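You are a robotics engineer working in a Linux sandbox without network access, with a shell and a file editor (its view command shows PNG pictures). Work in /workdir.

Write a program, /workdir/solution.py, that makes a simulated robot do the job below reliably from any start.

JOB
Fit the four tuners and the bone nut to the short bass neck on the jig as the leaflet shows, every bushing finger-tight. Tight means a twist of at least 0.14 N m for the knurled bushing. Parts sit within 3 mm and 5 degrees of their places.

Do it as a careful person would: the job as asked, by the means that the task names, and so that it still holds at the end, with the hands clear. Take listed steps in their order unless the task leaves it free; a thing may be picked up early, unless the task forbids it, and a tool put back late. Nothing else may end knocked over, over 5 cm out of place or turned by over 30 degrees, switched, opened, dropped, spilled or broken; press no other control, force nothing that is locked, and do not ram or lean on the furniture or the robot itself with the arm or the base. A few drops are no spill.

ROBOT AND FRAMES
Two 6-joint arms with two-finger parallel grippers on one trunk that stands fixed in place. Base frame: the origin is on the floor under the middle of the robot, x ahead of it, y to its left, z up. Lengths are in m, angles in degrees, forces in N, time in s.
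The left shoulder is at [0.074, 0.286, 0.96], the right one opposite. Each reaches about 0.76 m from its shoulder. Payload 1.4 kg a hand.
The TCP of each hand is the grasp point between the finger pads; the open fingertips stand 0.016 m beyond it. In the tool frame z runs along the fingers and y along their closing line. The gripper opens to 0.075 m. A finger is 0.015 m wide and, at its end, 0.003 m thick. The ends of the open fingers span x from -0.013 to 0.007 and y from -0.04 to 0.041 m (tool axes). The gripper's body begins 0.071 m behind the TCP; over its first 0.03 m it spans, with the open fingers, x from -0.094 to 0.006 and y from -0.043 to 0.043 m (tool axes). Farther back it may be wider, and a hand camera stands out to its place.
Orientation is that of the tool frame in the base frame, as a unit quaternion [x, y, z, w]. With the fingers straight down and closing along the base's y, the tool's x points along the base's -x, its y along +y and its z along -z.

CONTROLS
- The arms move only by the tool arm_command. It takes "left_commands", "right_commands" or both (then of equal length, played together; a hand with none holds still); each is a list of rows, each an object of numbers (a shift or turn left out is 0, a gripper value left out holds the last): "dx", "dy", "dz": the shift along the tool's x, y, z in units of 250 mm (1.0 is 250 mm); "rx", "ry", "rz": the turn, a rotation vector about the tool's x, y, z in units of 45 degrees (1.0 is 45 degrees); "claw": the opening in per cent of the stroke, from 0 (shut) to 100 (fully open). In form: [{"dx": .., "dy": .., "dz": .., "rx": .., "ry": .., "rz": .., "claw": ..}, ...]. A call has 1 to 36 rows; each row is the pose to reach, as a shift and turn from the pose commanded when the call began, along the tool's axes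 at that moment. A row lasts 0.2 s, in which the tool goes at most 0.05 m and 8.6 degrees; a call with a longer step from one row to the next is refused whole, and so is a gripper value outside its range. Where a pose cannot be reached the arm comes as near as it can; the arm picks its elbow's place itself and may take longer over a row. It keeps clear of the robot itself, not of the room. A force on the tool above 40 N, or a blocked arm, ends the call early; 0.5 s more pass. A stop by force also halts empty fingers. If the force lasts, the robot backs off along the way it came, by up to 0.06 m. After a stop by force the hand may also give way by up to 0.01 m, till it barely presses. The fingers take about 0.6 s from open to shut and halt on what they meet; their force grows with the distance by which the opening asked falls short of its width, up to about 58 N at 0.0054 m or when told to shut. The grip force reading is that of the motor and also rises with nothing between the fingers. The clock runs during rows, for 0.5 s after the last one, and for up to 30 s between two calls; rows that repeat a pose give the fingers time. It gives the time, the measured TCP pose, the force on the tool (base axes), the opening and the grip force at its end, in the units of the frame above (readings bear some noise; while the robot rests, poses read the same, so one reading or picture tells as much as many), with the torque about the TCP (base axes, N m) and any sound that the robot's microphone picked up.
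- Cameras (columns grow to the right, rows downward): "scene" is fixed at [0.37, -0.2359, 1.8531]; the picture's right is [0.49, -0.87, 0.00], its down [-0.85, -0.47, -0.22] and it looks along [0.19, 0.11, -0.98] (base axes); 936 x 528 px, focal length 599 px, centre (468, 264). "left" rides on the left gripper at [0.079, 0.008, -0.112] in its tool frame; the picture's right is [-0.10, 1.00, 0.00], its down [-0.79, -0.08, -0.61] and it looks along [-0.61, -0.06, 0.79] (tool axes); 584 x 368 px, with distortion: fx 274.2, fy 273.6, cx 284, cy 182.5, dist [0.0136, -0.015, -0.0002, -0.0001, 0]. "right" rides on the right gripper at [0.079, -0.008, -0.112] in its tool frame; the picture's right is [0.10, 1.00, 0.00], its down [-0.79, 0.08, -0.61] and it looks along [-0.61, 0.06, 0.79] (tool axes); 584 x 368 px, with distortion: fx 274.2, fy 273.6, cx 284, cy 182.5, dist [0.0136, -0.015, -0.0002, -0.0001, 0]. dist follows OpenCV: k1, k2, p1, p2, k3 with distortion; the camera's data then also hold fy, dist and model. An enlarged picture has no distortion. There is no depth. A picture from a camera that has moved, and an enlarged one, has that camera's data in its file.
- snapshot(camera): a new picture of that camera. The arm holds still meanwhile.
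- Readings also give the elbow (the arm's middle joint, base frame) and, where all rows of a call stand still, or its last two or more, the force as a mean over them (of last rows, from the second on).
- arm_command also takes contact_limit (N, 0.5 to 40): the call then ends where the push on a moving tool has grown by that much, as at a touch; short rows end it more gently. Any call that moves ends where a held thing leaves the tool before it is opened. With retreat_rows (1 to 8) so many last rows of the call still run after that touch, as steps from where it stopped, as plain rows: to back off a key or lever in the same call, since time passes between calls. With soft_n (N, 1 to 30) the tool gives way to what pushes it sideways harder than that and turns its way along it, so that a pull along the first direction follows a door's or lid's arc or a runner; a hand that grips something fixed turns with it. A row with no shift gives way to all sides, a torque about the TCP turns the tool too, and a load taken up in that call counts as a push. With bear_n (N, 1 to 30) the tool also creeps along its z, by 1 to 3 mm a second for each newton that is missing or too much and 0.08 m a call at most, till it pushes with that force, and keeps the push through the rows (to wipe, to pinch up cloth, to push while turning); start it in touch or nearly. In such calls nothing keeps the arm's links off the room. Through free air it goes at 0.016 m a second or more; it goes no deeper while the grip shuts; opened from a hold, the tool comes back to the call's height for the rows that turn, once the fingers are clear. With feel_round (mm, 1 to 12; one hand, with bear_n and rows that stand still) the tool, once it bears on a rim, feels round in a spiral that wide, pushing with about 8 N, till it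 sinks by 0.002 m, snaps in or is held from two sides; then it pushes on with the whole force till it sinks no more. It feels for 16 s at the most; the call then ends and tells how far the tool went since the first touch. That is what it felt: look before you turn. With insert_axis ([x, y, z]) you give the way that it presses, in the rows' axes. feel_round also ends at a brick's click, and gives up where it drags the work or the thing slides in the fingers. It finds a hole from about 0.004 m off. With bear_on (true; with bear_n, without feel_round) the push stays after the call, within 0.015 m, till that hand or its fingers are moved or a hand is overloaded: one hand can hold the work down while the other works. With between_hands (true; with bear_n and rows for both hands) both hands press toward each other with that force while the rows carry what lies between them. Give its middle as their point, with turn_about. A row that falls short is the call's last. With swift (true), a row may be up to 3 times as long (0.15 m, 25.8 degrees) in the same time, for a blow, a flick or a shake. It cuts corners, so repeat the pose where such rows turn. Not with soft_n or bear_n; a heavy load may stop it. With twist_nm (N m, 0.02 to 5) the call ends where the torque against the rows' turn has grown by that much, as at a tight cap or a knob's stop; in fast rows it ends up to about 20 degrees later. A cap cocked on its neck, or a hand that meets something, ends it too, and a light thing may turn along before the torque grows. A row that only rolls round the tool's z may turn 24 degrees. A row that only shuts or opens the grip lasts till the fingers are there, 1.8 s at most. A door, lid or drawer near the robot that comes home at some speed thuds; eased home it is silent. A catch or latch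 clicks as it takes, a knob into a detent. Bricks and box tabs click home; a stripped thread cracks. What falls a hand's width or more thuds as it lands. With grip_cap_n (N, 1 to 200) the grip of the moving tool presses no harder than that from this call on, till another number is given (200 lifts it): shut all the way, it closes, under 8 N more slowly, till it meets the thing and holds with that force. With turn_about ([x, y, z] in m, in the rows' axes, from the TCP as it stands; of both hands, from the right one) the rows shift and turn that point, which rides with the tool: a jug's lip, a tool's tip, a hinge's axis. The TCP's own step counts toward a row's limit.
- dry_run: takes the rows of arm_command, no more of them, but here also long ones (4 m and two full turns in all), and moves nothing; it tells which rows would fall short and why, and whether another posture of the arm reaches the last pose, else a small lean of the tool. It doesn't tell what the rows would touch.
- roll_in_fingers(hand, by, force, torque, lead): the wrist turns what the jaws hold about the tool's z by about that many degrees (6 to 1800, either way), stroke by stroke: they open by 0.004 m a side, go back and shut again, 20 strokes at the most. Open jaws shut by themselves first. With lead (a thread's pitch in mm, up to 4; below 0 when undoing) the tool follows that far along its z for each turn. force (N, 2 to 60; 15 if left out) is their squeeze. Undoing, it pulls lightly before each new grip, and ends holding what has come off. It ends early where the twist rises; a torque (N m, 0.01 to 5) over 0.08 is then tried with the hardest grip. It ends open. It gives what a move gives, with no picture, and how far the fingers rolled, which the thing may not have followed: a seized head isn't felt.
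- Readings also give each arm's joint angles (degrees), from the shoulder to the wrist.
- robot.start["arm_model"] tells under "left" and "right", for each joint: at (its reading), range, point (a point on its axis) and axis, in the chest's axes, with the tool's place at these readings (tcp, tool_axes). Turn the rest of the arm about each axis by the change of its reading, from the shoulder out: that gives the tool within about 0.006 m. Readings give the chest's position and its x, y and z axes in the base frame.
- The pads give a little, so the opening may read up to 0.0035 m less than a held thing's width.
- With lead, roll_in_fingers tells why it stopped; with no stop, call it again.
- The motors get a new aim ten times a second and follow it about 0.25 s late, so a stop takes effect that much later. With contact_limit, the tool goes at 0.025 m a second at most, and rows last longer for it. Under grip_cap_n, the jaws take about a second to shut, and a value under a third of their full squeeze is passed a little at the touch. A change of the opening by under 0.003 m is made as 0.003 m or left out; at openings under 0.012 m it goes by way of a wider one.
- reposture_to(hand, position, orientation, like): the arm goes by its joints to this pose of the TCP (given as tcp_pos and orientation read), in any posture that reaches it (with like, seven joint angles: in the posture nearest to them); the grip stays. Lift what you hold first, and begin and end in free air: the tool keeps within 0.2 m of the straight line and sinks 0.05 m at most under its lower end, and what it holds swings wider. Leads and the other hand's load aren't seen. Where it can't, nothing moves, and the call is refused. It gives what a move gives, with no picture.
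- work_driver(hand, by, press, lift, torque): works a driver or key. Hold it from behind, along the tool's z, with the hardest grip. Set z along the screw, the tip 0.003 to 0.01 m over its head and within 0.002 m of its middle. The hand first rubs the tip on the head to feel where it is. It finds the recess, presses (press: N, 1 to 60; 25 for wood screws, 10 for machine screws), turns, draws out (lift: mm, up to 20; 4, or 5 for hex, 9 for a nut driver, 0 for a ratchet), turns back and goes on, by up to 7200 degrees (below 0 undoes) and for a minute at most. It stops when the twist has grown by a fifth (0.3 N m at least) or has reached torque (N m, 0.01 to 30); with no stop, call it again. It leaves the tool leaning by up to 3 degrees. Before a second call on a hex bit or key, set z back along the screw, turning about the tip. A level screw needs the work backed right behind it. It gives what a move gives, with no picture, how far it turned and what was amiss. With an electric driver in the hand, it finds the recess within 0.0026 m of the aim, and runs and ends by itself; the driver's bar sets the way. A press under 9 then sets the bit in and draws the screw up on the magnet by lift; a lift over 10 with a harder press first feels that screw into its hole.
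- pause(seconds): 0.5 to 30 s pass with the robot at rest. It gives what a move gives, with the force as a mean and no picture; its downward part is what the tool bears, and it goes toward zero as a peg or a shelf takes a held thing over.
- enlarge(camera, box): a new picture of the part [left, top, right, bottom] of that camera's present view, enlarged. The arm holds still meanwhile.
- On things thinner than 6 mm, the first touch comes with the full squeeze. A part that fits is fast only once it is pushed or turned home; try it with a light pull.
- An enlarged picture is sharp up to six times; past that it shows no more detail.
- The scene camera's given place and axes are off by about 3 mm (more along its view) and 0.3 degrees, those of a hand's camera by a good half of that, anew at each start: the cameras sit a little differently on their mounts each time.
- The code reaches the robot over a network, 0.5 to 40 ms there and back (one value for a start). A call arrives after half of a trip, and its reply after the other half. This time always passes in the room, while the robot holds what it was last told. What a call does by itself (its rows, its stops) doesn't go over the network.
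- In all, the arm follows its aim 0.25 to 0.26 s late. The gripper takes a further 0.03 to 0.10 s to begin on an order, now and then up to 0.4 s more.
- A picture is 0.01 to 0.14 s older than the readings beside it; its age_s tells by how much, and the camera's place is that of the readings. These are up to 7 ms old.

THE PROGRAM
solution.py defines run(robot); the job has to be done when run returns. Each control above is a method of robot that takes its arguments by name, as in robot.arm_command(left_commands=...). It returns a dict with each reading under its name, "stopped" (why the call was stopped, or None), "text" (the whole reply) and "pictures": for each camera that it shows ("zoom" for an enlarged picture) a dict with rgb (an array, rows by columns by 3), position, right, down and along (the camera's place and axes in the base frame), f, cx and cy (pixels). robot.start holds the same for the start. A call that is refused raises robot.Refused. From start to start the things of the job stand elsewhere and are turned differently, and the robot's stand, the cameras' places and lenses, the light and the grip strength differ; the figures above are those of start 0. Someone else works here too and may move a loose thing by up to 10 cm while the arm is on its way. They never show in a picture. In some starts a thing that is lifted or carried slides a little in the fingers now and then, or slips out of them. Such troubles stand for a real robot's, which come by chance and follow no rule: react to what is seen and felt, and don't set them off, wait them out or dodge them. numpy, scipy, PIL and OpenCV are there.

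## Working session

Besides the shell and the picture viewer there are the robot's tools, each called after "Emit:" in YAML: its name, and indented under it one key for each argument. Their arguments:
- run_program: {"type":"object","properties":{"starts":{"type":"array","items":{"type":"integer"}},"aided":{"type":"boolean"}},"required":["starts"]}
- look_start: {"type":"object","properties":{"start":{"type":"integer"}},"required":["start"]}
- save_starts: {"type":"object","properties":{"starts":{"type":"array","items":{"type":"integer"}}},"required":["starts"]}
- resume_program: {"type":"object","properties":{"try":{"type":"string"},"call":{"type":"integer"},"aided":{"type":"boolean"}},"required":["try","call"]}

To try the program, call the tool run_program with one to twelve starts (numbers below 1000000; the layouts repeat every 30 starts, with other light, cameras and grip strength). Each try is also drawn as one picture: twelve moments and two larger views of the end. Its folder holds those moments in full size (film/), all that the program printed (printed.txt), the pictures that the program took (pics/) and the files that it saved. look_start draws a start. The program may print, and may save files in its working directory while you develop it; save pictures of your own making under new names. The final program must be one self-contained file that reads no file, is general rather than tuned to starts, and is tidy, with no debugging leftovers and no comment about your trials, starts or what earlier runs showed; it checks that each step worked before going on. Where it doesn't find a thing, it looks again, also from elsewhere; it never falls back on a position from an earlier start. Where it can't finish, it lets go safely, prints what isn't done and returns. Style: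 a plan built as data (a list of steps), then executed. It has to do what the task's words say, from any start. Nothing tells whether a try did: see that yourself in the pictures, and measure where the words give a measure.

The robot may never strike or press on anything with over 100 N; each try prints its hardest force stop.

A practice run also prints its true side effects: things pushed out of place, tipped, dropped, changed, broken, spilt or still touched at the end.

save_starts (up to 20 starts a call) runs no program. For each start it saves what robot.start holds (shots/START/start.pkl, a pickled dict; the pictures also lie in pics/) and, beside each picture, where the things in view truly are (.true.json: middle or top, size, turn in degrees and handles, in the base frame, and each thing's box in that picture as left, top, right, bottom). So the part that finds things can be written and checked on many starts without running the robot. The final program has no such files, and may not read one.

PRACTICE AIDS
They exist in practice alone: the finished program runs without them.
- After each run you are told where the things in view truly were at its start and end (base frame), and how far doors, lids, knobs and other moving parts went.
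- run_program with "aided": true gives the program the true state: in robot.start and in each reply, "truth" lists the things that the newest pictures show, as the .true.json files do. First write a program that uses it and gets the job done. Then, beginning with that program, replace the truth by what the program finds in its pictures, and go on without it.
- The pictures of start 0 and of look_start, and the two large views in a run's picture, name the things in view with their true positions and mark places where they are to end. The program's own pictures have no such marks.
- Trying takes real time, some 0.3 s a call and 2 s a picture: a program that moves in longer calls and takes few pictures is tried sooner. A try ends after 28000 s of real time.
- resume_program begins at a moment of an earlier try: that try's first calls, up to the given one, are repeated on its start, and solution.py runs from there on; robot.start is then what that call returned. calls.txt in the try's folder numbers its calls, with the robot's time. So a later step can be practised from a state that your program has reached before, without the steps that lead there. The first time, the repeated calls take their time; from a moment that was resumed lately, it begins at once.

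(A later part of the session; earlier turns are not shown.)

Emit:
run_program:
  starts: [0,6,7,8,1,12,13,14]

```text
start 0: the program ran to its end; ended at 986 s after 616 calls; force stops 0; side effects: none; picture: runs/032_start0/film.png
truly, at the start (base frame, m): short bass neck middle [0.579, -0.139, 0.755], turned -90.0 degrees; bone nut middle [0.526, -0.572, 0.745], turned -102.0 degrees; bass tuner middle [0.454, 0.005, 0.766], turned 114.0 degrees; washer middle [0.49, -0.126, 0.756], turned -88.0 degrees; bass tuner middle [0.495, 0.109, 0.766], turned -177.0 degrees; washer middle [0.492, -0.174, 0.756], turned -88.0 degrees; bass tuner middle [0.509, 0.226, 0.766], turned 55.0 degrees; washer middle [0.494, -0.222, 0.756], turned -88.0 degrees; bass tuner middle [0.422, -0.12, 0.766], turned 171.0 degrees; washer middle [0.496, -0.27, 0.756], turned -88.0 degrees; knurled bushing middle [0.61, -0.56, 0.744], turned -7.0 degrees; knurled bushing middle [0.426, -0.438, 0.744], turned -102.0 degrees; knurled bushing middle [0.515, -0.404, 0.744], turned 174.0 degrees; knurled bushing middle [0.585, -0.491, 0.744], turned -39.0 degrees; washer rest middle [0.494, -0.226, 0.747], turned -88.0 degrees; valve middle [0.568, -0.695, 0.793], turned -90.0 degrees
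truly, at the end (base frame, m): short bass neck middle [0.691, -0.098, 0.779], turned -91.0 degrees; bone nut middle [0.696, -0.015, 0.794], turned -91.0 degrees; bass tuner middle [0.73, 0.075, 0.784], turned -90.0 degrees; washer middle [0.71, 0.165, 0.787], turned -65.0 degrees; bass tuner middle [0.73, 0.12, 0.784], turned -90.0 degrees; washer middle [0.71, 0.12, 0.787], turned -39.0 degrees; bass tuner middle [0.73, 0.165, 0.784], turned -90.0 degrees; washer middle [0.709, 0.075, 0.787], turned -71.0 degrees; bass tuner middle [0.73, 0.03, 0.784], turned -90.0 degrees; washer middle [0.709, 0.03, 0.787], turned -12.0 degrees; knurled bushing middle [0.71, 0.03, 0.798], turned 8.0 degrees; knurled bushing middle [0.71, 0.075, 0.798], turned -101.0 degrees; knurled bushing middle [0.71, 0.165, 0.798], turned 163.0 degrees; knurled bushing middle [0.71, 0.12, 0.798], turned -38.0 degrees
bushing 1 on its post: the bushing is not where it was

start 6: the program ran to its end; ended at 962 s after 620 calls; force stops 0; side effects: none; picture: runs/032_start6/film.png
truly, at the start (base frame, m): short bass neck middle [0.592, 0.145, 0.755], turned -93.0 degrees; bone nut middle [0.454, -0.192, 0.745], turned -130.0 degrees; bass tuner middle [0.479, 0.485, 0.766], turned 66.0 degrees; washer middle [0.5, 0.064, 0.756], turned -92.0 degrees; bass tuner middle [0.473, 0.155, 0.766], turned 86.0 degrees; washer middle [0.499, 0.016, 0.756], turned -92.0 degrees; bass tuner middle [0.467, 0.328, 0.766], turned 11.0 degrees; washer middle [0.497, -0.032, 0.756], turned -92.0 degrees; bass tuner middle [0.475, 0.23, 0.766], turned 72.0 degrees; washer middle [0.496, -0.08, 0.756], turned -92.0 degrees; knurled bushing middle [0.643, -0.269, 0.744], turned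 72.0 degrees; knurled bushing middle [0.502, -0.205, 0.744], turned -109.0 degrees; knurled bushing middle [0.51, -0.27, 0.744], turned -140.0 degrees; knurled bushing middle [0.552, -0.234, 0.744], turned 179.0 degrees; valve middle [0.568, -0.495, 0.793], turned -90.0 degrees; washer rest middle [0.497, -0.036, 0.747], turned -92.0 degrees
truly, at the end (base frame, m): short bass neck middle [0.691, 0.102, 0.779], turned -91.0 degrees; bone nut middle [0.698, 0.185, 0.794], turned -90.0 degrees; bass tuner middle [0.73, 0.365, 0.784], turned -90.0 degrees; washer middle [0.71, 0.365, 0.787], turned -45.0 degrees; bass tuner middle [0.73, 0.23, 0.784], turned -90.0 degrees; washer middle [0.71, 0.32, 0.787], turned -51.0 degrees; bass tuner middle [0.73, 0.275, 0.784], turned -90.0 degrees; washer middle [0.71, 0.275, 0.787], turned -64.0 degrees; bass tuner middle [0.73, 0.32, 0.784], turned -90.0 degrees; washer middle [0.709, 0.23, 0.787], turned -63.0 degrees; knurled bushing middle [0.71, 0.275, 0.798], turned 71.0 degrees; knurled bushing middle [0.71, 0.365, 0.798], turned -98.0 degrees; knurled bushing middle [0.71, 0.23, 0.798], turned -144.0 degrees; knurled bushing middle [0.71, 0.32, 0.798], turned -179.0 degrees

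start 7: the program ran to its end; ended at 920 s after 650 calls; force stops 0; side effects: none; picture: runs/032_start7/film.png
truly, at the start (base frame, m): short bass neck middle [0.484, 0.124, 0.755], turned -90.0 degrees; bone nut middle [0.42, 0.057, 0.745], turned 159.0 degrees; bass tuner middle [0.422, 0.477, 0.766], turned -70.0 degrees; washer middle [0.383, 0.09, 0.756], turned -90.0 degrees; bass tuner middle [0.37, 0.375, 0.766], turned -66.0 degrees; washer middle [0.383, 0.042, 0.756], turned -90.0 degrees; bass tuner middle [0.374, 0.266, 0.766], turned -35.0 degrees; washer middle [0.383, -0.006, 0.756], turned -90.0 degrees; bass tuner middle [0.382, 0.179, 0.766], turned -97.0 degrees; washer middle [0.383, -0.054, 0.756], turned -90.0 degrees; knurled bushing middle [0.33, -0.012, 0.744], turned -38.0 degrees; knurled bushing middle [0.473, -0.277, 0.744], turned -128.0 degrees; knurled bushing middle [0.516, -0.221, 0.744], turned 147.0 degrees; knurled bushing middle [0.401, -0.19, 0.744], turned -110.0 degrees; washer rest middle [0.383, -0.01, 0.747], turned -90.0 degrees
truly, at the end (base frame, m): short bass neck middle [0.592, 0.102, 0.779], turned -90.0 degrees; bone nut middle [0.421, 0.057, 0.745], turned 162.0 degrees; bass tuner middle [0.63, 0.365, 0.784], turned -90.0 degrees; washer middle [0.61, 0.365, 0.787], turned -30.0 degrees; bass tuner middle [0.63, 0.23, 0.784], turned -90.0 degrees; washer middle [0.61, 0.32, 0.787], turned -36.0 degrees; bass tuner middle [0.63, 0.32, 0.784], turned -90.0 degrees; washer middle [0.61, 0.275, 0.787], turned -49.0 degrees; bass tuner middle [0.63, 0.275, 0.784], turned -90.0 degrees; washer middle [0.609, 0.23, 0.787], turned -43.0 degrees; knurled bushing middle [0.61,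 0.365, 0.798], turned -39.0 degrees; knurled bushing middle [0.61, 0.23, 0.798], turned 83.0 degrees; knurled bushing middle [0.61, 0.32, 0.798], turned 145.0 degrees; knurled bushing middle [0.61, 0.275, 0.798], turned -108.0 degrees; valve middle [0.468, -0.495, 0.793], turned -90.0 degrees; valve holder middle [0.468, -0.495, 0.751], turned -90.0 degrees
bushing 4 on its post: the hand does not get to the bushing
bushing 4 on its post: the hand does not get to the bushing
bushing 4 on its post: the hand does not get to the bushing
the nut in its slot: the hand does not get to the nut
the nut in its slot: the hand does not get to the nut
the nut in its slot: the hand does not get to the nut
the nut in its slot: the hand does not get to the nut
the nut in its slot: the hand does not get to the nut

start 8: the program ran to its end; ended at 720 s after 489 calls; force stops 0; side effects: none; picture: runs/032_start8/film.png
truly, at the start (base frame, m): short bass neck middle [0.588, 0.102, 0.755], turned -90.0 degrees; bone nut middle [0.561, -0.253, 0.745], turned -69.0 degrees; bass tuner middle [0.55, 0.497, 0.766], turned -119.0 degrees; washer middle [0.507, 0.106, 0.756], turned -95.0 degrees; bass tuner middle [0.46, 0.212, 0.766], turned -142.0 degrees; washer middle [0.503, 0.058, 0.756], turned -95.0 degrees; bass tuner middle [0.433, 0.458, 0.766], turned 131.0 degrees; washer middle [0.499, 0.01, 0.756], turned -95.0 degrees; bass tuner middle [0.525, 0.209, 0.766], turned 1.0 degrees; washer middle [0.495, -0.038, 0.756], turned -95.0 degrees; knurled bushing middle [0.505, -0.164, 0.744], turned -55.0 degrees; knurled bushing middle [0.425, 0.034, 0.744], turned -169.0 degrees; knurled bushing middle [0.54, -0.356, 0.744], turned -58.0 degrees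; knurled bushing middle [0.43, -0.177, 0.744], turned 160.0 degrees; washer rest middle [0.499, 0.006, 0.747], turned -95.0 degrees
truly, at the end (base frame, m): short bass neck middle [0.692, 0.102, 0.779], turned -90.0 degrees; bone nut middle [0.561, -0.253, 0.745], turned -69.0 degrees; bass tuner middle [0.73, 0.365, 0.784], turned -90.0 degrees; washer middle [0.711, 0.366, 0.787], turned -53.0 degrees; bass tuner middle [0.73, 0.275, 0.784], turned -90.0 degrees; washer middle [0.711, 0.32, 0.787], turned -61.0 degrees; bass tuner middle [0.73, 0.23, 0.784], turned -90.0 degrees; washer middle [0.71, 0.275, 0.787], turned -59.0 degrees; bass tuner middle [0.73, 0.32, 0.784], turned -90.0 degrees; washer middle [0.71, 0.23, 0.787], turned -65.0 degrees; knurled bushing middle [0.71, 0.32, 0.798], turned -52.0 degrees; knurled bushing middle [0.71, 0.365, 0.798], turned -169.0 degrees; knurled bushing middle [0.752, 0.222, 0.774], turned -145.0 degrees; knurled bushing middle [0.71, 0.275, 0.798], turned 162.0 degrees
bushing 4 on its post: the bushing does not sit in its place
bushing 4 on its post: no loose bushing is to be seen
bushing 4 on its post: no loose bushing is to be seen
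bushing 4 on its post: no loose bushing is to be seen
bushing 4 on its post: no loose bushing is to be seen

start 1: the program ran to its end; ended at 590 s after 456 calls; force stops 0; side effects: none; picture: runs/032_start1/film.png
truly, at the start (base frame, m): short bass neck middle [0.529, 0.241, 0.754], turned -92.0 degrees; bone nut middle [0.488, -0.161, 0.745], turned 88.0 degrees; bass tuner middle [0.425, 0.506, 0.766], turned 176.0 degrees; washer middle [0.435, 0.116, 0.756], turned -90.0 degrees; bass tuner middle [0.426, 0.393, 0.766], turned -111.0 degrees; washer middle [0.436, 0.068, 0.756], turned -90.0 degrees; bass tuner middle [0.42, 0.318, 0.766], turned -69.0 degrees; washer middle [0.436, 0.02, 0.756], turned -90.0 degrees; bass tuner middle [0.416, 0.21, 0.766], turned 90.0 degrees; washer middle [0.436, -0.028, 0.756], turned -90.0 degrees; knurled bushing middle [0.407, -0.254, 0.744], turned 35.0 degrees; knurled bushing middle [0.504, -0.098, 0.744], turned -122.0 degrees; knurled bushing middle [0.375, -0.091, 0.744], turned 75.0 degrees; knurled bushing middle [0.642, -0.244, 0.744], turned 43.0 degrees; washer rest middle [0.436, 0.016, 0.747], turned -90.0 degrees; valve middle [0.518, -0.445, 0.793], turned -90.0 degrees
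truly, at the end (base frame, m): short bass neck middle [0.642, 0.152, 0.779], turned -90.0 degrees; bone nut middle [0.488, -0.161, 0.745], turned 88.0 degrees; bass tuner middle [0.68, 0.28, 0.784], turned -90.0 degrees; washer middle [0.66, 0.415, 0.787], turned -50.0 degrees; bass tuner middle [0.68, 0.415, 0.784], turned -90.0 degrees; washer middle [0.691, 0.369, 0.771], turned -52.0 degrees; bass tuner middle [0.68, 0.37, 0.784], turned -90.0 degrees; washer middle [0.66, 0.37, 0.787], turned -50.0 degrees; bass tuner middle [0.68, 0.325, 0.784], turned -90.0 degrees; washer middle [0.659, 0.325, 0.787], turned -63.0 degrees; knurled bushing middle [0.407, -0.254, 0.744], turned 35.0 degrees; knurled bushing middle [0.504, -0.098, 0.744], turned -122.0 degrees; knurled bushing middle [0.375, -0.091, 0.744], turned 75.0 degrees; knurled bushing middle [0.642, -0.244, 0.744], turned 43.0 degrees
tuner 3 in its pocket: the tuner is not where it was
washer 2 on its post: the washer does not sit in its place
washer 4 on its post: no loose washer is to be seen
washer 4 on its post: no loose washer is to be seen
washer 4 on its post: no loose washer is to be seen
washer 4 on its post: no loose washer is to be seen
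washer 4 on its post: no loose washer is to be seen

start 12: the program ran to its end; ended at 838 s after 559 calls; force stops 0; side effects: none; picture: runs/032_start12/film.png
truly, at the start (base frame, m): short bass neck middle [0.589, 0.145, 0.755], turned -88.0 degrees; bone nut middle [0.514, -0.293, 0.745], turned -123.0 degrees; bass tuner middle [0.549, 0.526, 0.766], turned -157.0 degrees; washer middle [0.474, 0.149, 0.756], turned -94.0 degrees; bass tuner middle [0.428, 0.339, 0.766], turned -168.0 degrees; washer middle [0.471, 0.101, 0.756], turned -94.0 degrees; bass tuner middle [0.495, 0.392, 0.766], turned -7.0 degrees; washer middle [0.467, 0.053, 0.756], turned -94.0 degrees; bass tuner middle [0.493, 0.231, 0.766], turned 171.0 degrees; washer middle [0.464, 0.005, 0.756], turned -94.0 degrees; knurled bushing middle [0.546, -0.216, 0.744], turned 134.0 degrees; knurled bushing middle [0.475, -0.178, 0.744], turned 27.0 degrees; knurled bushing middle [0.494, -0.118, 0.744], turned 111.0 degrees; knurled bushing middle [0.691, -0.194, 0.744], turned -137.0 degrees; valve middle [0.568, -0.445, 0.793], turned -90.0 degrees; valve holder middle [0.568, -0.445, 0.751], turned -90.0 degrees
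truly, at the end (base frame, m): short bass neck middle [0.691, 0.152, 0.779], turned -91.0 degrees; bone nut middle [0.696, 0.236, 0.794], turned -90.0 degrees; bass tuner middle [0.73, 0.415, 0.784], turned -90.0 degrees; washer middle [0.711, 0.415, 0.787], turned -63.0 degrees; bass tuner middle [0.73, 0.28, 0.784], turned -90.0 degrees; washer middle [0.71, 0.371, 0.787], turned -43.0 degrees; bass tuner middle [0.73, 0.37, 0.784], turned -90.0 degrees; washer middle [0.709, 0.325, 0.787], turned -47.0 degrees; bass tuner middle [0.73, 0.325, 0.784], turned -90.0 degrees; washer middle [0.71, 0.281, 0.787], turned -51.0 degrees; knurled bushing middle [0.71, 0.28, 0.798], turned 132.0 degrees; knurled bushing middle [0.71, 0.325, 0.798], turned 26.0 degrees; knurled bushing middle [0.71, 0.415, 0.798], turned 106.0 degrees; knurled bushing middle [0.71, 0.37, 0.798], turned -137.0 degrees
tuner 2 in its pocket: the tuner does not go into its place

start 13: the program ran to its end; ended at 797 s after 514 calls; force stops 0; side effects: none; picture: runs/032_start13/film.png
truly, at the start (base frame, m): short bass neck middle [0.498, 0.206, 0.755], turned -88.0 degrees; bone nut middle [0.409, -0.168, 0.745], turned 166.0 degrees; bass tuner middle [0.37, 0.394, 0.766], turned 56.0 degrees; washer middle [0.402, 0.135, 0.756], turned -96.0 degrees; bass tuner middle [0.391, 0.279, 0.766], turned -79.0 degrees; washer middle [0.397, 0.087, 0.756], turned -96.0 degrees; bass tuner middle [0.347, 0.484, 0.766], turned -3.0 degrees; washer middle [0.391, 0.04, 0.756], turned -96.0 degrees; bass tuner middle [0.37, 0.212, 0.766], turned 91.0 degrees; washer middle [0.386, -0.008, 0.756], turned -96.0 degrees; knurled bushing middle [0.357, -0.125, 0.744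], turned 8.0 degrees; knurled bushing middle [0.394, -0.327, 0.744], turned -167.0 degrees; knurled bushing middle [0.369, -0.226, 0.744], turned -6.0 degrees; knurled bushing middle [0.558, -0.334, 0.744], turned 50.0 degrees; valve middle [0.468, -0.495, 0.793], turned -90.0 degrees; valve holder middle [0.468, -0.495, 0.751], turned -90.0 degrees
truly, at the end (base frame, m): short bass neck middle [0.593, 0.101, 0.779], turned -90.0 degrees; bone nut middle [0.598, 0.185, 0.794], turned -90.0 degrees; bass tuner middle [0.63, 0.365, 0.784], turned -90.0 degrees; washer middle [0.61, 0.365, 0.787], turned -61.0 degrees; bass tuner middle [0.63, 0.32, 0.784], turned -90.0 degrees; washer middle [0.61, 0.32, 0.787], turned -61.0 degrees; bass tuner middle [0.63, 0.23, 0.784], turned -90.0 degrees; washer middle [0.61, 0.275, 0.787], turned -78.0 degrees; bass tuner middle [0.63, 0.275, 0.784], turned -90.0 degrees; washer middle [0.61, 0.23, 0.787], turned -73.0 degrees; knurled bushing middle [0.61, 0.365, 0.798], turned 12.0 degrees; knurled bushing middle [0.61, 0.23, 0.798], turned -166.0 degrees; knurled bushing middle [0.61, 0.32, 0.798], turned -8.0 degrees; knurled bushing middle [0.61, 0.275, 0.798], turned 48.0 degrees; valve middle [0.468, -0.495, 0.793], turned -90.0 degrees

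start 14: the program ran to its end; ended at 690 s after 447 calls; force stops 0; side effects: none; picture: runs/032_start14/film.png
truly, at the start (base frame, m): short bass neck middle [0.548, 0.134, 0.755], turned -89.0 degrees; bone nut middle [0.371, -0.074, 0.745], turned 118.0 degrees; bass tuner middle [0.424, 0.435, 0.766], turned -54.0 degrees; washer middle [0.429, 0.102, 0.756], turned -88.0 degrees; bass tuner middle [0.44, 0.353, 0.766], turned -111.0 degrees; washer middle [0.431, 0.054, 0.756], turned -88.0 degrees; bass tuner middle [0.415, 0.295, 0.766], turned -94.0 degrees; washer middle [0.432, 0.006, 0.756], turned -88.0 degrees; bass tuner middle [0.407, 0.186, 0.766], turned 140.0 degrees; washer middle [0.434, -0.041, 0.756], turned -88.0 degrees; knurled bushing middle [0.523, -0.315, 0.744], turned 120.0 degrees; knurled bushing middle [0.38, -0.321, 0.744], turned -125.0 degrees; knurled bushing middle [0.424, -0.227, 0.744], turned 64.0 degrees; knurled bushing middle [0.481, -0.163, 0.744], turned 74.0 degrees; washer rest middle [0.433, 0.003, 0.747], turned -88.0 degrees
truly, at the end (base frame, m): short bass neck middle [0.642, 0.102, 0.779], turned -90.0 degrees; bone nut middle [0.647, 0.185, 0.794], turned 90.0 degrees; bass tuner middle [0.68, 0.23, 0.784], turned -90.0 degrees; washer middle [0.66, 0.365, 0.787], turned -38.0 degrees; bass tuner middle [0.68, 0.365, 0.784], turned -90.0 degrees; washer middle [0.66, 0.32, 0.787], turned -51.0 degrees; bass tuner middle [0.68, 0.32, 0.784], turned -90.0 degrees; washer middle [0.66, 0.274, 0.787], turned -49.0 degrees; bass tuner middle [0.68, 0.275, 0.784], turned -90.0 degrees; washer middle [0.659, 0.23, 0.787], turned -88.0 degrees; knurled bushing middle [0.66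, 0.275, 0.798], turned -37.0 degrees; knurled bushing middle [0.66, 0.23, 0.798], turned -128.0 degrees; knurled bushing middle [0.66, 0.32, 0.798], turned 64.0 degrees; knurled bushing middle [0.661, 0.365, 0.798], turned 75.0 degrees
```

```bash
cd /workdir; awk '/STEP bushing 4 on/,0' runs/032_start8/log.txt | head -50; echo; awk '/STEP washer 2 on/,/STEP washer 3/' runs/032_start1/log.txt | head -50
```

```text
[372 578s] STEP bushing 4 on its post
[372 578s] LEG bushing right 538,-358 y96 l0 -> 443,2 y126 l0 w 20.3 tilt 0 stage cost 4.3 cpu 2.5
[374 586s] look r [ 2.9  3.4  2.3  0.3 -2.1  0.5] q 0.86 n 52 cpu 0.5 el 85/87 c -7
[376 589s] look r [-6.  -3.   0.1 -0.3 -1.1  0.3] q 0.87 n 597 cpu 0.7 el 91/95 c -13
[378 593s] look r [ 0.   1.2 -0.1  0.2 -0.3 -0.3] q 0.85 n 635 cpu 0.5 el 91/94 c -13
[378 593s] LEG bushing right 538,-358 y102 l0 -> 443,2 y126 l0 w 20.3 tilt 0 stage cost 4.3 cpu 2.4
[380 600s] look r [ 0.7  0.4  2.2  0.2  0.1 -0.5] q 0.78 n 290 cpu 0.4 el 65/71 c -12
[380 600s]  refit bushing [ 0.2 -0.1 -0.  -0.  -0.   0. ] q 0.75 n 69 at [-170.5 -719.6    0. ]
[380 600s]  settle [-0.   0.2 -2.5 -0.1 -0.   0.9]
[382 602s] look r [-0.3  0.1 -0.4  0.   0.   0.1] q 0.70 n 230 cpu 0.2 el 65/71 c -12
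[382 602s]  refit bushing [-0.2 -0.1 -0.  -0.  -0.   0. ] q 0.57 n 81 at [-170.7 -719.8    0. ]
[385 606s]  settle [-0.2 -0.6 -5.1 -0.1 -0.   0.6] -> [ 0.1  0.6 -0.8 -0.8 -0.3 -0.3] 3 steps 
[386 609s]  fingers 13.3 -> 19.8  16 N
[389 614s] look r [-3.   0.  -0.8  0.   0.1  0.5] q 1.00 n 143 cpu 0.2 el 56/61 c -13
[389 614s]  refit bushing [ 0.2 -0.4 -0.7  0.   0.1  0. ] q 0.52 n 80 at [-267.2 -358.    17.7]
[391 616s]  settle [ 7.6  4.  -2.7  1.1 -1.6 -1.3] -> [-0.2 -0.2  1.6  0.3  0.5 -0.5] 2 steps 
[392 619s]  press [ -4.3  -4.2 -14.6  -1.2   1.3  -0. ] of 13.4 F [-0.4, -0.5, -0.2] part [443.6  -0.4  -1.2]
[394 621s]  fingers 35.8 -> 35.7  0 N
[396 624s] LEG bushing left 439,-3 y24 l44 -> 703,224 y0 l44 w 20.3 tilt 0.0 last cost 1.3 cpu 1.5
[399 639s] look l [ 0.3  0.6  0.9 -0.   0.1 -0.2] q 0.81 n 790 cpu 0.5 el 91/89 c 8
[399 639s]  refit bushing [ 0.6 -0.2  0.  -0.   0.  -0. ] q 0.72 n 73 at [-264.7 -360.     0. ]
[399 639s]  settle [ 1.3  1.3 -3.9  0.6 -0.   0.4]
[401 641s] look l [-0.2  0.2  0.   0.  -0.1 -0. ] q 0.76 n 727 cpu 0.5 el 91/89 c 8
[401 641s]  refit bushing [ 0.1 -0.4  0.   0.  -0.   0. ] q 0.87 n 68 at [-264.5 -360.4    0. ]
[405 646s]  settle [ 1.6  2.1 -6.8  0.8  0.2  0.5] -> [ 0.6  0.4 -0.1  0.5 -0.1  0.5] 4 steps 
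[406 649s]  fingers 13.3 -> 20.0  16 N
[409 655s] look l [-0.   1.1  0.  -0.  -0.   0.2] q 0.72 n 506 cpu 0.3 el 49/43 c 8
[409 655s]  refit bushing [-0.  -0.1 -0.  -0.2 -0.  -0. ] q 0.78 n 66 at [   1.3 -130.8  100.1]
[416 664s]  settle [  4.2  -4.8 -24.1  -0.   -1.1  -0.7] -> [ 0.4 -0.7  2.4  0.7 -0.2  1.1] 7 steps 
[417 664s] look l [-0.3 -0.6 -0.5  0.1 -0.  -0. ] q 0.78 n 519 cpu 0.3 el 49/43 c 8
[417 664s]  refit bushing [-0.   0.   0.  -0.1 -0.  -0. ] q 0.79 n 66 at [   0.3 -134.9   73. ]
[417 664s]  settle [ 0.6 -0.2  3.   0.8 -0.2  1.1]
[418 667s]  press [-0.4  0.2 -5.9  0.   0.3  0. ] of 9.0 F [-4.4, 0.4, 0.0] part [708.7 224.6  67.1]
[419 667s] look l [ 0.1 -0.3  0.4  0.   0.  -0. ] q 0.75 n 515 cpu 0.5 el 49/43 c 8
[419 667s]  refit bushing [-0.   0.  -0.  -0.1  0.  -0. ] q 0.83 n 66 at [  -0.1 -135.    67.5]
[421 669s] look l [-0.  -0.3 -0.3  0.   0.  -0. ] q 0.74 n 516 cpu 0.4 el 48/42 c 8
[421 669s]  refit bushing [-0.  -0.   0.  -0.1 -0.1  0. ] q 0.81 n 66 at [  -0.6 -135.    77.3]
[423 672s]  settle [ 1.4 -0.1 -1.3  0.9 -0.6  1.1] -> [-0.9  0.  -2.6  0.4 -0.1  1.8] 2 steps 
[424 672s] look l [ 0.3  0.2  0.7 -0.  -0.   0. ] q 0.75 n 491 cpu 0.4 el 48/43 c 8
[424 672s]  refit bushing [ 0.   0.2  0.   0.  -0.2 -0. ] q 0.80 n 67 at [   2.3 -134.8   79.4]
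[424 672s]  settle [-1.  -0.4 -3.4  0.3  0.1  1.8]
[425 675s]  press [ -1.9   0.3 -12.    0.1   1.1   0. ] of 15.4 F [-2.7, 0.7, 0.9] part [708.9 224.9  67.3]
[426 675s] look l [-0.  0. -0.  0. -0.  0.] q 0.75 n 521 cpu 0.5 el 48/42 c 8
[426 675s]  refit bushing [-0.   0.  -0.   0.  -0.1 -0. ] q 0.80 n 66 at [  -0.  -134.4   67.2]
[428 676s] look l [-0.1  0.3 -0.8 -0.   0.   0. ] q 0.78 n 519 cpu 0.5 el 47/41 c 8
[428 676s]  refit bushing [-0. -0.  0.  0. -0.  0.] q 0.81 n 66 at [  -1.4 -134.5   70.2]
[430 679s]  settle [ 2.8 -0.6  5.8  0.2 -0.5  1.8] -> [-0.2  0.2 -0.1  0.4 -0.5  1.5] 2 steps 
[431 679s] look l [ 0.1  0.2  0.4 -0.   0.   0. ] q 0.75 n 486 cpu 0.5 el 45/38 c 8
[431 679s]  refit bushing [-0.   0.   0.   0.  -0.1 -0. ] q 0.80 n 66 at [   2.9 -135.3   76.5]
[431 679s]  settle [-0.3 -0.  -0.5  0.4 -0.5  1.5]

[289 400s] STEP washer 2 on its post
[289 400s] LEG washer left 435,65 y-47 l32 -> 658,365 y-6 l32 w 24.0 tilt 0.0 last cost 1.0 cpu 1.8
[291 406s] look l [-0.7 -2.1  1.4  0.2 -0.3 -0.5] q 0.76 n 711 cpu 0.5 el 112/111 c -0
[291 406s]  refit rest [-0.1  0.4 -0.  -0.   0.   0.1] q 0.74 n 285 at [-224.9 -298.    -0. ]
[292 408s]  settle [-4.1  7.3 -7.6  0.7  1.1  1.3] -> [-1.5  2.1 -4.  -0.  -0.1  0.4] 1 steps 
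[294 410s] look l [ 0.1  0.9 -0.9  0.   0.1  0. ] q 0.73 n 651 cpu 0.5 el 112/111 c -0
[294 410s]  refit rest [ 0.2 -0.3  0.   0.  -0.  -0.1] q 0.73 n 306 at [-224.7 -298.3   -0. ]
[296 413s]  settle [-2.2  1.4 -4.5  0.1 -0.1  0.2] -> [-0.7 -0.1 -0.8 -0.6 -0.3  0.1] 2 steps 
[297 416s]  fingers 17.0 -> 22.6  19 N
[300 422s] look l [ 0.7 -1.  -0.2 -0.3 -0.   0.2] q 0.69 n 460 cpu 0.4 el 34/34 c -0
[300 422s]  refit washer [-0.  -0.1 -0.2 -0.   0.1  0. ] q 0.68 n 49 at [  3.9 -49.1 100.1]
[302 424s]  settle [  2.4   4.9 -24.1   0.4  -1.2   0.2] -> [ 0.2  0.5  2.4 -1.  -0.7 -0.2] 2 steps 
[303 424s] look l [ 0.3  0.3  0.   0.   0.1 -0. ] q 0.66 n 555 cpu 0.6 el 34/34 c -0
[303 424s]  refit washer [-0.  -0.1 -0.1 -0.  -0.  -0. ] q 0.70 n 49 at [  1.2 -45.1  73.6]
[303 424s]  settle [ 0.   0.3  2.4 -1.  -0.8 -0.2]
[304 427s]  press [-1.3 -0.9 -9.8 -0.1  0.8 -0.1] of 9.6 F [-4.4, -0.4, 0.4] part [661.7 363.1  63.7]
[305 427s] look l [ 0.   0.5 -0.  -0.   0.1 -0. ] q 0.69 n 550 cpu 0.5 el 33/34 c -0
[305 427s]  refit washer [ 0.  -0.1  0.1 -0.   0.1 -0. ] q 0.72 n 42 at [ -0.3 -45.7  63.8]
[308 431s]  settle [ 2.3  0.9 -3.8 -0.8 -2.1 -0.1] -> [-3.8 -0.3 -9.  -1.2 -1.3  0.3] 3 steps FAILED
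[309 433s]  press [ 2.9  0.1 -0.6  0.1 -0.6 -0. ] of 18.0 F [1.4, 0.7, 6.9] part [672.1 365.   68.5]
[311 435s]  fingers 36.0 -> 35.6  0 N
[313 437s] look l [-0.1  0.2 -0.4 -0.  -0.   0.1] q 0.71 n 417 cpu 0.4 el 30/30 c 0
[313 437s]  refit washer [0. 0. 0. 0. 0. 0.] q 0.19 n 35 at [  0. -45.  46.]
[315 443s] ABOVE washer [  5.1 -43.8  46. ] q 0.35 n 69
[315 443s] PRINT washer 2 on its post: the washer does not sit in its place
[324 443s] SURVEY [('bushing', 4), ('washer', 2), ('rest', 1), ('nut', 1)]
[324 443s] LEG washer left 435,18 y-48 l32 -> 658,365 y-6 l32 w 24.0 tilt 0.0 last cost 1.0 cpu 1.8
[326 455s] look l [-1.6 -0.5  0.1  0.5 -0.  -0.4] q 0.74 n 705 cpu 0.5 el 106/105 c 0
[326 455s]  refit rest [ 0.  0. -0.  0.  0.  0.] q 0.77 n 245 at [-224.5 -298.1    0. ]
[326 455s]  settle [ 1.8 -0.2  1.3 -0.5  0.3  0.1]
[328 458s] look l [ 0.3  0.2  0.2 -0.1  0.1  0. ] q 0.73 n 650 cpu 0.5 el 106/105 c 1
[328 458s]  refit rest [-0.  -0.  -0.   0.  -0.  -0.1] q 0.76 n 276 at [-224.6 -298.2    0. ]
[332 463s]  settle [-0.1  2.  -7.2 -0.   0.8  0.3] -> [-0.4  0.6 -0.8  0.3  0.8 -0. ] 4 steps 
[333 466s]  fingers 17.0 -> 22.6  19 N
[336 471s] look l [ 1.1  2.8  0.  -0.2 -0.2  0.4] q 0.66 n 456 cpu 0.4 el 42/43 c -1
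[336 471s]  refit washer [ 0.1 -0.1  0.5 -0.  -0.1 -0. ] q 0.72 n 50 at [  2.3 -39.4  98.8]
[338 473s]  settle [  3.8  -4.7 -22.8   0.4  -1.1  -0.7] -> [-0.1 -0.2 -0.5  1.5  0.1  1.5] 2 steps 
[339 473s] look l [-0.  -0.5 -0.6 -0.1  0.1  0. ] q 0.70 n 496 cpu 0.4 el 42/43 c -1
[339 473s]  refit washer [-0.  -0.  -0.   0.  -0.2 -0. ] q 0.71 n 50 at [  1.9 -45.1  75.9]
[339 473s]  settle [-0.2  0.4  0.1  1.5  0.2  1.5]
[340 476s]  press [-1.9 -0.1 -9.2 -0.1  0.9  0. ] of 11.9 F [-2.8, -0.4, 1.8] part [661.8 364.   66.6]
[341 476s] look l [ 0.2 -0.3  0.5 -0.   0.  -0. ] q 0.69 n 500 cpu 0.4 el 42/42 c -0
[341 476s]  refit washer [ 0.  -0.   0.2  0.   0.2 -0. ] q 0.56 n 49 at [  0.1 -45.6  67.3]
[343 478s] look l [ 0.   0.2 -0.3  0.   0.1 -0. ] q 0.70 n 514 cpu 0.5 el 42/42 c -0
[343 478s]  refit washer [ 0.  -0.   0.   0.1  0.2 -0. ] q 0.73 n 49 at [ -1.1 -46.1  72.1]
[344 479s]  settle [ 0.9  1.1  3.9  1.6 -0.8  1.5] -> [ 0.7  0.4  0.1  1.4 -0.7  1.4] 1 steps 
[345 479s] look l [-0.1 -0.3 -0.2 -0.   0.  -0. ] q 0.70 n 509 cpu 0.4 el 42/42 c -0
[345 479s]  refit washer [-0.  -0.  -0.3 -0.  -0.2 -0. ] q 0.77 n 49 at [ -0.1 -45.5  75.4]
[345 479s]  settle [ 0.7  0.7  0.6  1.5 -0.6  1.4]
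[346 482s]  press [ -1.7   0.9 -12.9  -0.1   0.5   0.1] of 11.4 F [-5.4, 0.1, 0.0] part [660.1 364.6  62.5]
```

```bash
cd /workdir; awk '/STEP bushing 4 on/,0' runs/032_start7/log.txt | head -120; grep -h -A1 "expect nothing" runs/032_*/log.txt | grep ABOVE; grep -h ABOVE runs/032_*/log.txt | grep -v None
```

```text
[326 493s] STEP bushing 4 on its post
[326 493s] LEG bushing right 479,-273 y108 l0 -> 450,-11 y-42 l0 w 20.3 tilt 0 stage cost 3.8 cpu 2.8
[328 502s] look r [-1.2  4.   3.8  1.5 -0.5 -3.5] q 0.82 n 306 cpu 0.6 el 85/87 c -4
[330 505s] look r [ 2.5  0.2 -1.1 -0.8  0.6 -1.1] q 0.78 n 630 cpu 0.5 el 92/91 c -2
[332 508s] look r [ 1.1  1.4  0.1  0.6 -0.1 -0.3] q 0.82 n 765 cpu 0.5 el 96/96 c -1
[332 508s] LEG bushing right 479,-273 y108 l0 -> 450,-11 y-42 l0 w 20.3 tilt 0 stage cost 3.8 cpu 2.7
[334 516s] look r [ 3.2 -1.9  1.4 -0.  -0.  -0.1] q 0.69 n 440 cpu 0.4 el 96/96 c -1
[334 516s]  refit bushing [ 0.4  0.2  0.   0.   0.  -0. ] q 0.65 n 67 at [-137.8 -643.8   -0. ]
[334 516s]  settle [-2.3  1.6 -0.4 -0.1  0.1  0.2]
[336 518s] look r [-0.7 -0.  -0.   0.   0.1  0. ] q 0.71 n 323 cpu 0.3 el 96/96 c -1
[336 518s]  refit bushing [-0.1 -0.2  0.   0.   0.  -0. ] q 0.50 n 79 at [-137.9 -644.    -0. ]
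[338 520s]  settle [-2.3  1.3 -4.4 -0.1  0.2  0.1] -> [-0.4  0.4 -0.8 -0.5 -0.3  0.2] 2 steps 
[339 523s]  fingers 13.3 -> 20.0  16 N
[342 530s] look r [-2.1 -1.4 -2.2  0.3 -0.5 -0.4] q 0.74 n 465 cpu 0.3 el 64/65 c -3
[342 530s]  refit bushing [ 0.1 -0.   0.3  0.  -0.  -0. ] q 0.55 n 80 at [-173.3 -380.4   19.7]
[347 536s]  settle [ 8.9  5.4 -4.7  0.7 -0.9  0.3] -> [-1.3 -0.7 -0.8 -0.2  0.6  0.5] 5 steps FAILED
[348 538s]  press [ -5.9  -3.9 -15.9  -1.1   1.8  -0. ] of 15.8 F [-2.2, -0.5, 2.5] part [449.   -9.9  -0.1]
[350 540s]  fingers 36.0 -> 36.0  0 N
[352 543s] LEG bushing left 448,-11 y47 l20 -> 621,233 y-7 l20 w 20.3 tilt 0.0 last cost 0.8 cpu 1.6
[355 558s] look l [-3.  -6.3  1.8 -0.2 -0.2 -0. ] q 0.73 n 519 cpu 0.5 el 65/62 c 12
[355 558s]  refit bushing [ 0.2  1.7  0.  -0.  -0.   0. ] q 0.87 n 67 at [-170.4 -377.6   -0. ]
[356 559s]  settle [ 4.3  7.3  1.1  0.1 -0.   0.2] -> [ 0.1  0.9  1.3 -0.1 -0.3 -0. ] 1 steps 
[358 561s] look l [-0.7  0.5  0.1  0.1 -0.1 -0.3] q 0.67 n 483 cpu 0.3 el 66/62 c 11
[358 561s]  refit bushing [-1.2 -0.4 -0.   0.  -0.   0. ] q 0.77 n 77 at [-171.6 -377.9   -0. ]
[372 577s]  settle [ 3.  -3.2 -2.4 -0.7 -0.7  0.2] -> [ 2.5 -2.2 -1.5  0.3  0.3  0.6] 14 steps FAILED
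[372 577s] PRINT bushing 4 on its post: the hand does not get to the bushing
[374 579s]  fingers 51.6 -> 51.5  0 N
[386 589s] SURVEY [('rest', 1), ('nut', 1), ('bushing', 1)]
[386 589s] LEG bushing left 449,-7 y0 l24 -> 620,233 y-1 l24 w 20.3 tilt 0.0 last cost 0.9 cpu 1.6
[388 600s] look l [ 0.7  1.1 -0.4 -0.1  0.4 -0.2] q 0.82 n 626 cpu 0.5 el 85/83 c 11
[388 600s]  refit bushing [ 0.   0.1  0.  -0.   0.  -0. ] q 0.84 n 73 at [-169.2 -376.8   -0. ]
[388 600s]  settle [-1.9  1.7  8.1  0.4 -0.3  0.6]
[390 602s] look l [0.3 0.4 0.3 0.  0.1 0.1] q 0.76 n 476 cpu 0.5 el 85/83 c 11
[390 602s]  refit bushing [ 0.2 -0.   0.   0.  -0.  -0. ] q 0.75 n 83 at [-169.  -376.8   -0. ]
[404 618s]  settle [-7.5  7.5 -3.1  2.   1.4  0.6] -> [-4.   4.1 -2.6  1.2  0.6 -0. ] 14 steps FAILED
[404 618s] PRINT bushing 4 on its post: the hand does not get to the bushing
[406 620s]  fingers 51.8 -> 51.7  0 N
[418 629s] SURVEY [('rest', 1), ('nut', 1), ('bushing', 1)]
[418 629s] LEG bushing left 449,-7 y-6 l20 -> 621,233 y-7 l20 w 20.3 tilt 0.0 last cost 0.8 cpu 1.7
[420 640s] look l [-0.1 -0.2 -0.2  0.  -0.   0. ] q 0.83 n 538 cpu 0.6 el 82/79 c 11
[420 640s]  refit bushing [-0.1  0.1  0.  -0.  -0.   0. ] q 0.80 n 71 at [-169.3 -376.8   -0. ]
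[421 641s]  settle [ 5.1 -3.2  8.8 -0.6 -1.4  0.2] -> [ 1.1 -2.1  7.6 -0.5 -0.5 -0. ] 1 steps 
[423 643s] look l [0.2 0.3 0.1 0.1 0.1 0.1] q 0.78 n 519 cpu 0.4 el 82/79 c 12
[423 643s]  refit bushing [ 0.4  0.   0.  -0.  -0.   0. ] q 0.72 n 76 at [-169.  -376.7   -0. ]
[437 659s]  settle [ 4.9 -4.5 -2.4 -0.8 -0.8  0. ] -> [ 4.5 -4.2 -1.3 -0.2 -0.6  0.7] 14 steps FAILED
[437 659s] PRINT bushing 4 on its post: the hand does not get to the bushing
[439 661s]  fingers 52.1 -> 52.0  0 N
[451 670s] SURVEY [('rest', 1), ('nut', 1), ('bushing', 1)]
[451 670s] LEG bushing left 449,-7 y-6 l20 -> 621,233 y-7 l20 w 20.3 tilt 0.0 last cost 0.8 cpu 1.7
[453 681s] look l [-0.4 -0.3  0.2 -0.  -0.  -0.1] q 0.82 n 527 cpu 0.5 el 82/79 c 11
[453 681s]  refit bushing [-0.2  0.3  0.   0.   0.  -0. ] q 0.81 n 72 at [-169.4 -376.5   -0. ]
[459 688s]  settle [-2.2  3.7  6.8  0.7  0.5  0.4] -> [-2.4  2.4  2.4  0.4  0.7  0.1] 6 steps 
[461 690s] look l [ 0.4  0.4 -0.2  0.   0.   0.2] q 0.79 n 466 cpu 0.5 el 82/79 c 12
[461 690s]  refit bushing [ 0.3 -0.1  0.   0.  -0.   0. ] q 0.75 n 80 at [-169.1 -376.6   -0. ]
[474 705s]  settle [-5.2  4.8 -3.   1.2  1.7 -0.1] -> [-2.   0.9 -1.6  0.9  0.8  0. ] 13 steps 
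[475 708s]  fingers 13.3 -> 18.7  19 N
[478 712s] look l [ 1.2  2.1 -0.1 -0.  -0.1  0.3] q 0.77 n 659 cpu 0.5 el 50/43 c 11
[478 712s]  refit bushing [-0.1  0.  -0.5 -0.  -0.   0. ] q 0.31 n 78 at [  -0.8 -129.    90.7]
[479 714s]  settle [  5.7  -6.5 -14.7  -0.2  -1.   -0.8] -> [-0.8 -0.3  2.7  1.7  0.2  0.2] 1 steps 
[480 714s] look l [-0.1 -0.2  0.1 -0.   0.1 -0.1] q 0.74 n 626 cpu 0.3 el 50/43 c 11
[480 714s]  refit bushing [-0.4  0.1 -2.  -0.1 -0.1 -0. ] q 0.35 n 76 at [   1.5 -134.8   71.5]
[482 716s]  settle [-0.8 -0.2  4.5  1.8  0.4  0.2] -> [-0.3  0.6  1.9  2.1  0.4  0.8] 2 steps 
[483 716s] look l [-0.3 -0.1 -0.8 -0.   0.1 -0.1] q 0.74 n 614 cpu 0.2 el 50/43 c 11
[483 716s]  refit bushing [-0.3  0.  -1.1  0.  -0.1  0. ] q 0.53 n 79 at [   1.1 -135.8   72.3]
[483 716s]  settle [-0.2  0.7  3.7  2.1  0.6  0.8]
[484 719s]  press [-2.1  0.3 -6.3  0.1  0.7  0. ] of 8.3 F [-1.3, 0.1, 3.1] part [620.9 232.6  66. ]
[485 719s] look l [ 0.3  0.   0.6 -0.   0.  -0. ] q 0.75 n 612 cpu 0.4 el 51/43 c 11
[485 719s]  refit bushing [-0.  -0.   0.   0.  -0.1  0. ] q 0.58 n 78 at [  -1.  -135.5   66.5]
[488 723s]  settle [ 3.9  0.2 -6.5  1.9 -0.9  0.8] -> [-0.4  0.3  1.3  1.7 -0.   1.5] 3 steps FAILED
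[489 725s]  press [-0.1  0.1 -3.4 -0.1  0.1  0. ] of 5.2 F [-2.0, -0.1, 0.5] part [623.3 232.8  55.4]
[491 728s]  fingers 34.0 -> 34.0  0 N
[493 729s] look l [-0.  -0.2 -0.5  0.  -0.   0. ] q 0.76 n 614 cpu 0.3 el 50/43 c 11
[493 729s]  refit bushing [ 0.1  0.2  0.2 -0.  -0.   0. ] q 0.66 n 71 at [   0.1 -134.8   53.7]
[493 729s] STEP the nut in its slot
[493 729s] LEG nut left 430,62 y-111 l20 -> 608,188 y-1 l20 w 4.8 tilt 0.0 last cost 1.1 cpu 0.2
[495 734s] look l [ 2.8  0.7  0.5  0.1 -0.3 -0.1] q 0.80 n 424 cpu 0.2 el 94/91 c 12
[495 734s]  refit nut [ 0.5 -0.2  0.  -0.  -0.  -0.3] q 0.72 n 49 at [-190.8 -309.2   -0. ]
[496 736s]  settle [-1.7 -6.5  4.5 -0.8 -0.2 -1.2] -> [-1.9 -2.5 -0.2 -0.   0.2 -0.7] 1 steps 
[498 738s] look l [ 0.6  0.5 -0.2  0.1  0.1  0.1] q 0.83 n 390 cpu 0.2 el 94/91 c 12
[498 738s]  refit nut [ 0.1  0.  -0.  -0.   0.   0. ] q 0.65 n 51 at [-190.6 -309.1   -0. ]
[512 754s]  settle [-2.6 -3.1 -5.8  0.   0.5 -0.7] -> [-1.3  0.1 -2.2  1.4  0.8  0. ] 14 steps FAILED
[512 754s] PRINT the nut in its slot: the hand does not get to the nut
[514 756s]  fingers 35.0 -> 34.9  0 N
[526 765s] SURVEY [('rest', 1), ('nut', 1)]
[526 765s] LEG nut left 430,62 y-111 l20 -> 608,188 y-1 l20 w 4.8 tilt 0.0 last cost 1.1 cpu 0.2
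[528 773s] look l [-0.9 -1.4 -0.4 -0.   0.  -0.3] q 0.81 n 429 cpu 0.2 el 95/91 c 13
[528 773s]  refit nut [ 0.7 -0.5  0.  -0.  -0.  -0.1] q 0.75 n 54 at [-190.5 -309.4   -0. ]
[530 776s]  settle [ 5.2  2.   3.6  0.3 -0.5  0.3] -> [0.6 2.3 0.2 0.9 0.4 0. ] 2 steps 
[532 777s] look l [0.7 0.4 0.5 0.1 0.1 0.1] q 0.85 n 381 cpu 0.2 el 95/92 c 13
[532 777s]  refit nut [-0.5 -1.   0.   0.  -0.   0. ] q 0.65 n 52 at [-190.9 -310.4   -0. ]
[546 793s]  settle [-3.6  3.3 -7.4  1.6  1.4 -0. ] -> [-2.2  1.5 -2.7  1.1  0.5 -0.2] 14 steps FAILED
[546 793s] PRINT the nut in its slot: the hand does not get to the nut
[548 796s]  fingers 36.1 -> 36.2  0 N
[560 805s] SURVEY [('rest', 1), ('nut', 1)]
[560 805s] LEG nut left 430,62 y-111 l20 -> 608,188 y-1 l20 w 4.8 tilt 0.0 last cost 0.7 cpu 0.2
[562 813s] look l [ 0.2 -0.1 -0.   0.2  0.2  0. ] q 0.81 n 403 cpu 0.1 el 95/91 c 14
[562 813s]  refit nut [ 0.6 -1.5  0.   0.  -0.  -0.2] q 0.79 n 36 at [-190.6 -310.4   -0. ]
[563 814s]  settle [ 5.4 -4.4  7.8 -0.7 -1.1 -0.4] -> [0.6 1.6 5.9 0.6 0.  0.1] 1 steps 
[565 816s] look l [ 0.2  0.5  0.2 -0.1  0.   0.1] q 0.87 n 359 cpu 0.1 el 96/92 c 15
[565 816s]  refit nut [-0.3 -0.6  0.   0.   0.  -0.3] q 0.82 n 53 at [-190.9 -311.    -0. ]
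[579 832s]  settle [ 3.7 -1.1 -3.4  0.5 -0.1 -0.2] -> [ 2.7 -0.6 -1.8  0.9  0.3 -0.3] 14 steps FAILED
[579 832s] PRINT the nut in its slot: the hand does not get to the nut
[581 834s]  fingers 36.8 -> 36.9  0 N
[593 843s] SURVEY [('rest', 1), ('nut', 1)]
[593 843s] LEG nut left 430,62 y-111 l20 -> 608,188 y-1 l20 w 4.8 tilt 0.0 last cost 1.1 cpu 0.1
[595 851s] look l [-0.3 -0.8 -0.1  0.1  0.1 -0.1] q 0.78 n 433 cpu 0.1 el 96/91 c 15
[595 851s]  refit nut [ 0.8 -1.   0.   0.   0.  -0.1] q 0.75 n 52 at [-190.4 -309.9   -0. ]
[595 851s]  settle [ 1.7 -1.7  7.4 -0.4 -0.  -0.1]
[597 853s] look l [ 0.1  0.1  0.4 -0.1 -0.1  0. ] q 0.85 n 329 cpu 0.1 el 96/92 c 15
[597 853s]  refit nut [-0.3 -0.8  0.   0.   0.  -0.1] q 0.81 n 53 at [-190.7 -310.7   -0. ]
[611 869s]  settle [ 0.5 -1.  -3.6  0.2  0.8 -0. ] -> [-0.6  1.4 -2.4  1.   0.2 -0.1] 14 steps FAILED
[611 869s] PRINT the nut in its slot: the hand does not get to the nut
[613 871s]  fingers 37.0 -> 37.1  0 N
[625 880s] SURVEY [('rest', 1), ('nut', 1)]
[625 880s] LEG nut left 431,62 y-110 l20 -> 608,188 y-1 l20 w 4.8 tilt 0.0 last cost 1.1 cpu 0.1
[627 888s] look l [-0.  -0.1 -0.2  0.1  0.1  0. ] q 0.79 n 433 cpu 0.1 el 96/91 c 15
[627 888s]  refit nut [ 1.  -0.3 -0.   0.   0.   0.1] q 0.76 n 51 at [-189.5 -309.4   -0. ]
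[629 891s]  settle [ 1.8 -1.7 11.9 -0.7 -0.3  0.2] -> [ 0.4 -0.   7.2 -0.3  0.2  0.2] 2 steps 
[631 892s] look l [-0.2  0.1  0.1 -0.1 -0.1  0. ] q 0.85 n 398 cpu 0.1 el 96/92 c 15
[631 892s]  refit nut [ 0.  -0.1  0.   0.   0.   0.1] q 0.64 n 52 at [-189.5 -309.5   -0. ]
[140 205s] ABOVE tuner [ -3.5 -92.5  18. ] q 0.34 n 277
[331 507s] ABOVE washer None q 0.14 n 74
[497 797s] ABOVE bushing None q 0.22 n 134
[104 135s] ABOVE tuner None q 0.29 n 249
[357 498s] ABOVE washer None q 0.18 n 67
[156 200s] ABOVE tuner [ -4.2 -92.2  18. ] q 0.36 n 299
[312 419s] ABOVE washer None q 0.17 n 74
[427 623s] ABOVE bushing None q 0.19 n 139
[75 116s] ABOVE tuner [ -3.7 -93.6  18. ] q 0.38 n 241
[205 308s] ABOVE washer None q 0.22 n 64
[309 473s] ABOVE bushing None q 0.21 n 115
[57 92s] ABOVE tuner [ -7.1 -84.9  18. ] q 0.20 n 361
[194 290s] ABOVE washer None q 0.16 n 92
[308 463s] ABOVE bushing None q 0.15 n 166
[130 201s] ABOVE tuner [ -3.7 -92.2  18. ] q 0.36 n 315
[304 454s] ABOVE washer None q 0.13 n 94
[454 700s] ABOVE bushing None q 0.20 n 173
[59 92s] ABOVE tuner [ -3.7 -93.7  18. ] q 0.34 n 257
[194 284s] ABOVE washer None q 0.18 n 70
[296 446s] ABOVE bushing None q 0.21 n 125
[64 100s] ABOVE tuner [ -3.7 -93.   18. ] q 0.34 n 261
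[232 347s] ABOVE washer None q 0.13 n 74
[344 529s] ABOVE bushing None q 0.24 n 131
[140 205s] ABOVE tuner [ -3.5 -92.5  18. ] q 0.34 n 277
[220 340s] ABOVE tuner [  -0.8 -135.    18. ] q 0.79 n 261
[388 604s] ABOVE washer [   1.9 -133.7   46. ] q 0.62 n 70
[540 880s] ABOVE bushing [  0.1 -89.9  53.5] q 0.90 n 145
[616 986s] ABOVE nut [ -12.7 -180.    48. ] q 0.95 n 78
[222 313s] ABOVE tuner [   0.  -134.2   18. ] q 0.73 n 231
[315 443s] ABOVE washer [  5.1 -43.8  46. ] q 0.35 n 69
[156 200s] ABOVE tuner [ -4.2 -92.2  18. ] q 0.36 n 299
[233 305s] ABOVE tuner [   0.1 -135.6   18. ] q 0.78 n 273
[355 491s] ABOVE washer [   0.4 -134.7   46. ] q 0.88 n 79
[455 669s] ABOVE bushing [  0.3 -89.9  53.5] q 0.79 n 153
[559 838s] ABOVE nut [ -12.5 -180.    48. ] q 0.74 n 85
[75 116s] ABOVE tuner [ -3.7 -93.6  18. ] q 0.38 n 241
[119 191s] ABOVE tuner [  -0.6 -135.4   18. ] q 0.77 n 223
[256 388s] ABOVE washer [  -0.6 -135.4   46. ] q 0.91 n 71
[361 572s] ABOVE bushing [ -0.3 -90.3  53.5] q 0.91 n 122
[443 702s] ABOVE nut [  -9.6 -179.7   48. ] q 0.93 n 67
[486 757s] ABOVE nut [  -8.3 -180.1   48. ] q 0.90 n 67
[514 797s] ABOVE nut [ -12.2 -180.    48. ] q 0.94 n 68
[57 92s] ABOVE tuner [ -7.1 -84.9  18. ] q 0.20 n 361
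[113 177s] ABOVE tuner [  -0.7 -134.2   18. ] q 0.78 n 323
[247 371s] ABOVE washer [  -0.4 -134.7   46. ] q 0.83 n 102
[360 561s] ABOVE bushing [  0.1 -90.5  53.5] q 0.73 n 180
[447 690s] ABOVE nut [ -11.7 -179.9   48. ] q 0.92 n 97
[130 201s] ABOVE tuner [ -3.7 -92.2  18. ] q 0.36 n 315
[200 317s] ABOVE tuner [  -0.1 -135.2   18. ] q 0.76 n 317
[367 546s] ABOVE washer [   0.9 -135.3   46. ] q 0.90 n 88
[511 794s] ABOVE bushing [ -0.2 -90.1  53.5] q 0.89 n 175
[583 913s] ABOVE nut [  -8.2 -179.7   48. ] q 0.79 n 126
[620 962s] ABOVE nut [ -10.8 -179.8   48. ] q 0.87 n 126
[59 92s] ABOVE tuner [ -3.7 -93.7  18. ] q 0.34 n 257
[104 164s] ABOVE tuner [  -0.7 -134.9   18. ] q 0.76 n 244
[244 363s] ABOVE washer [   0.2 -134.9   46. ] q 0.89 n 83
[326 493s] ABOVE bushing [  0.  -89.7  53.5] q 0.86 n 134
[64 100s] ABOVE tuner [ -3.7 -93.   18. ] q 0.34 n 261
[145 225s] ABOVE tuner [  -0.4 -135.1   18. ] q 0.75 n 266
[283 434s] ABOVE washer [  -0.1 -135.4   46. ] q 0.88 n 90
[372 578s] ABOVE bushing [  0.  -90.6  53.5] q 0.92 n 141
```

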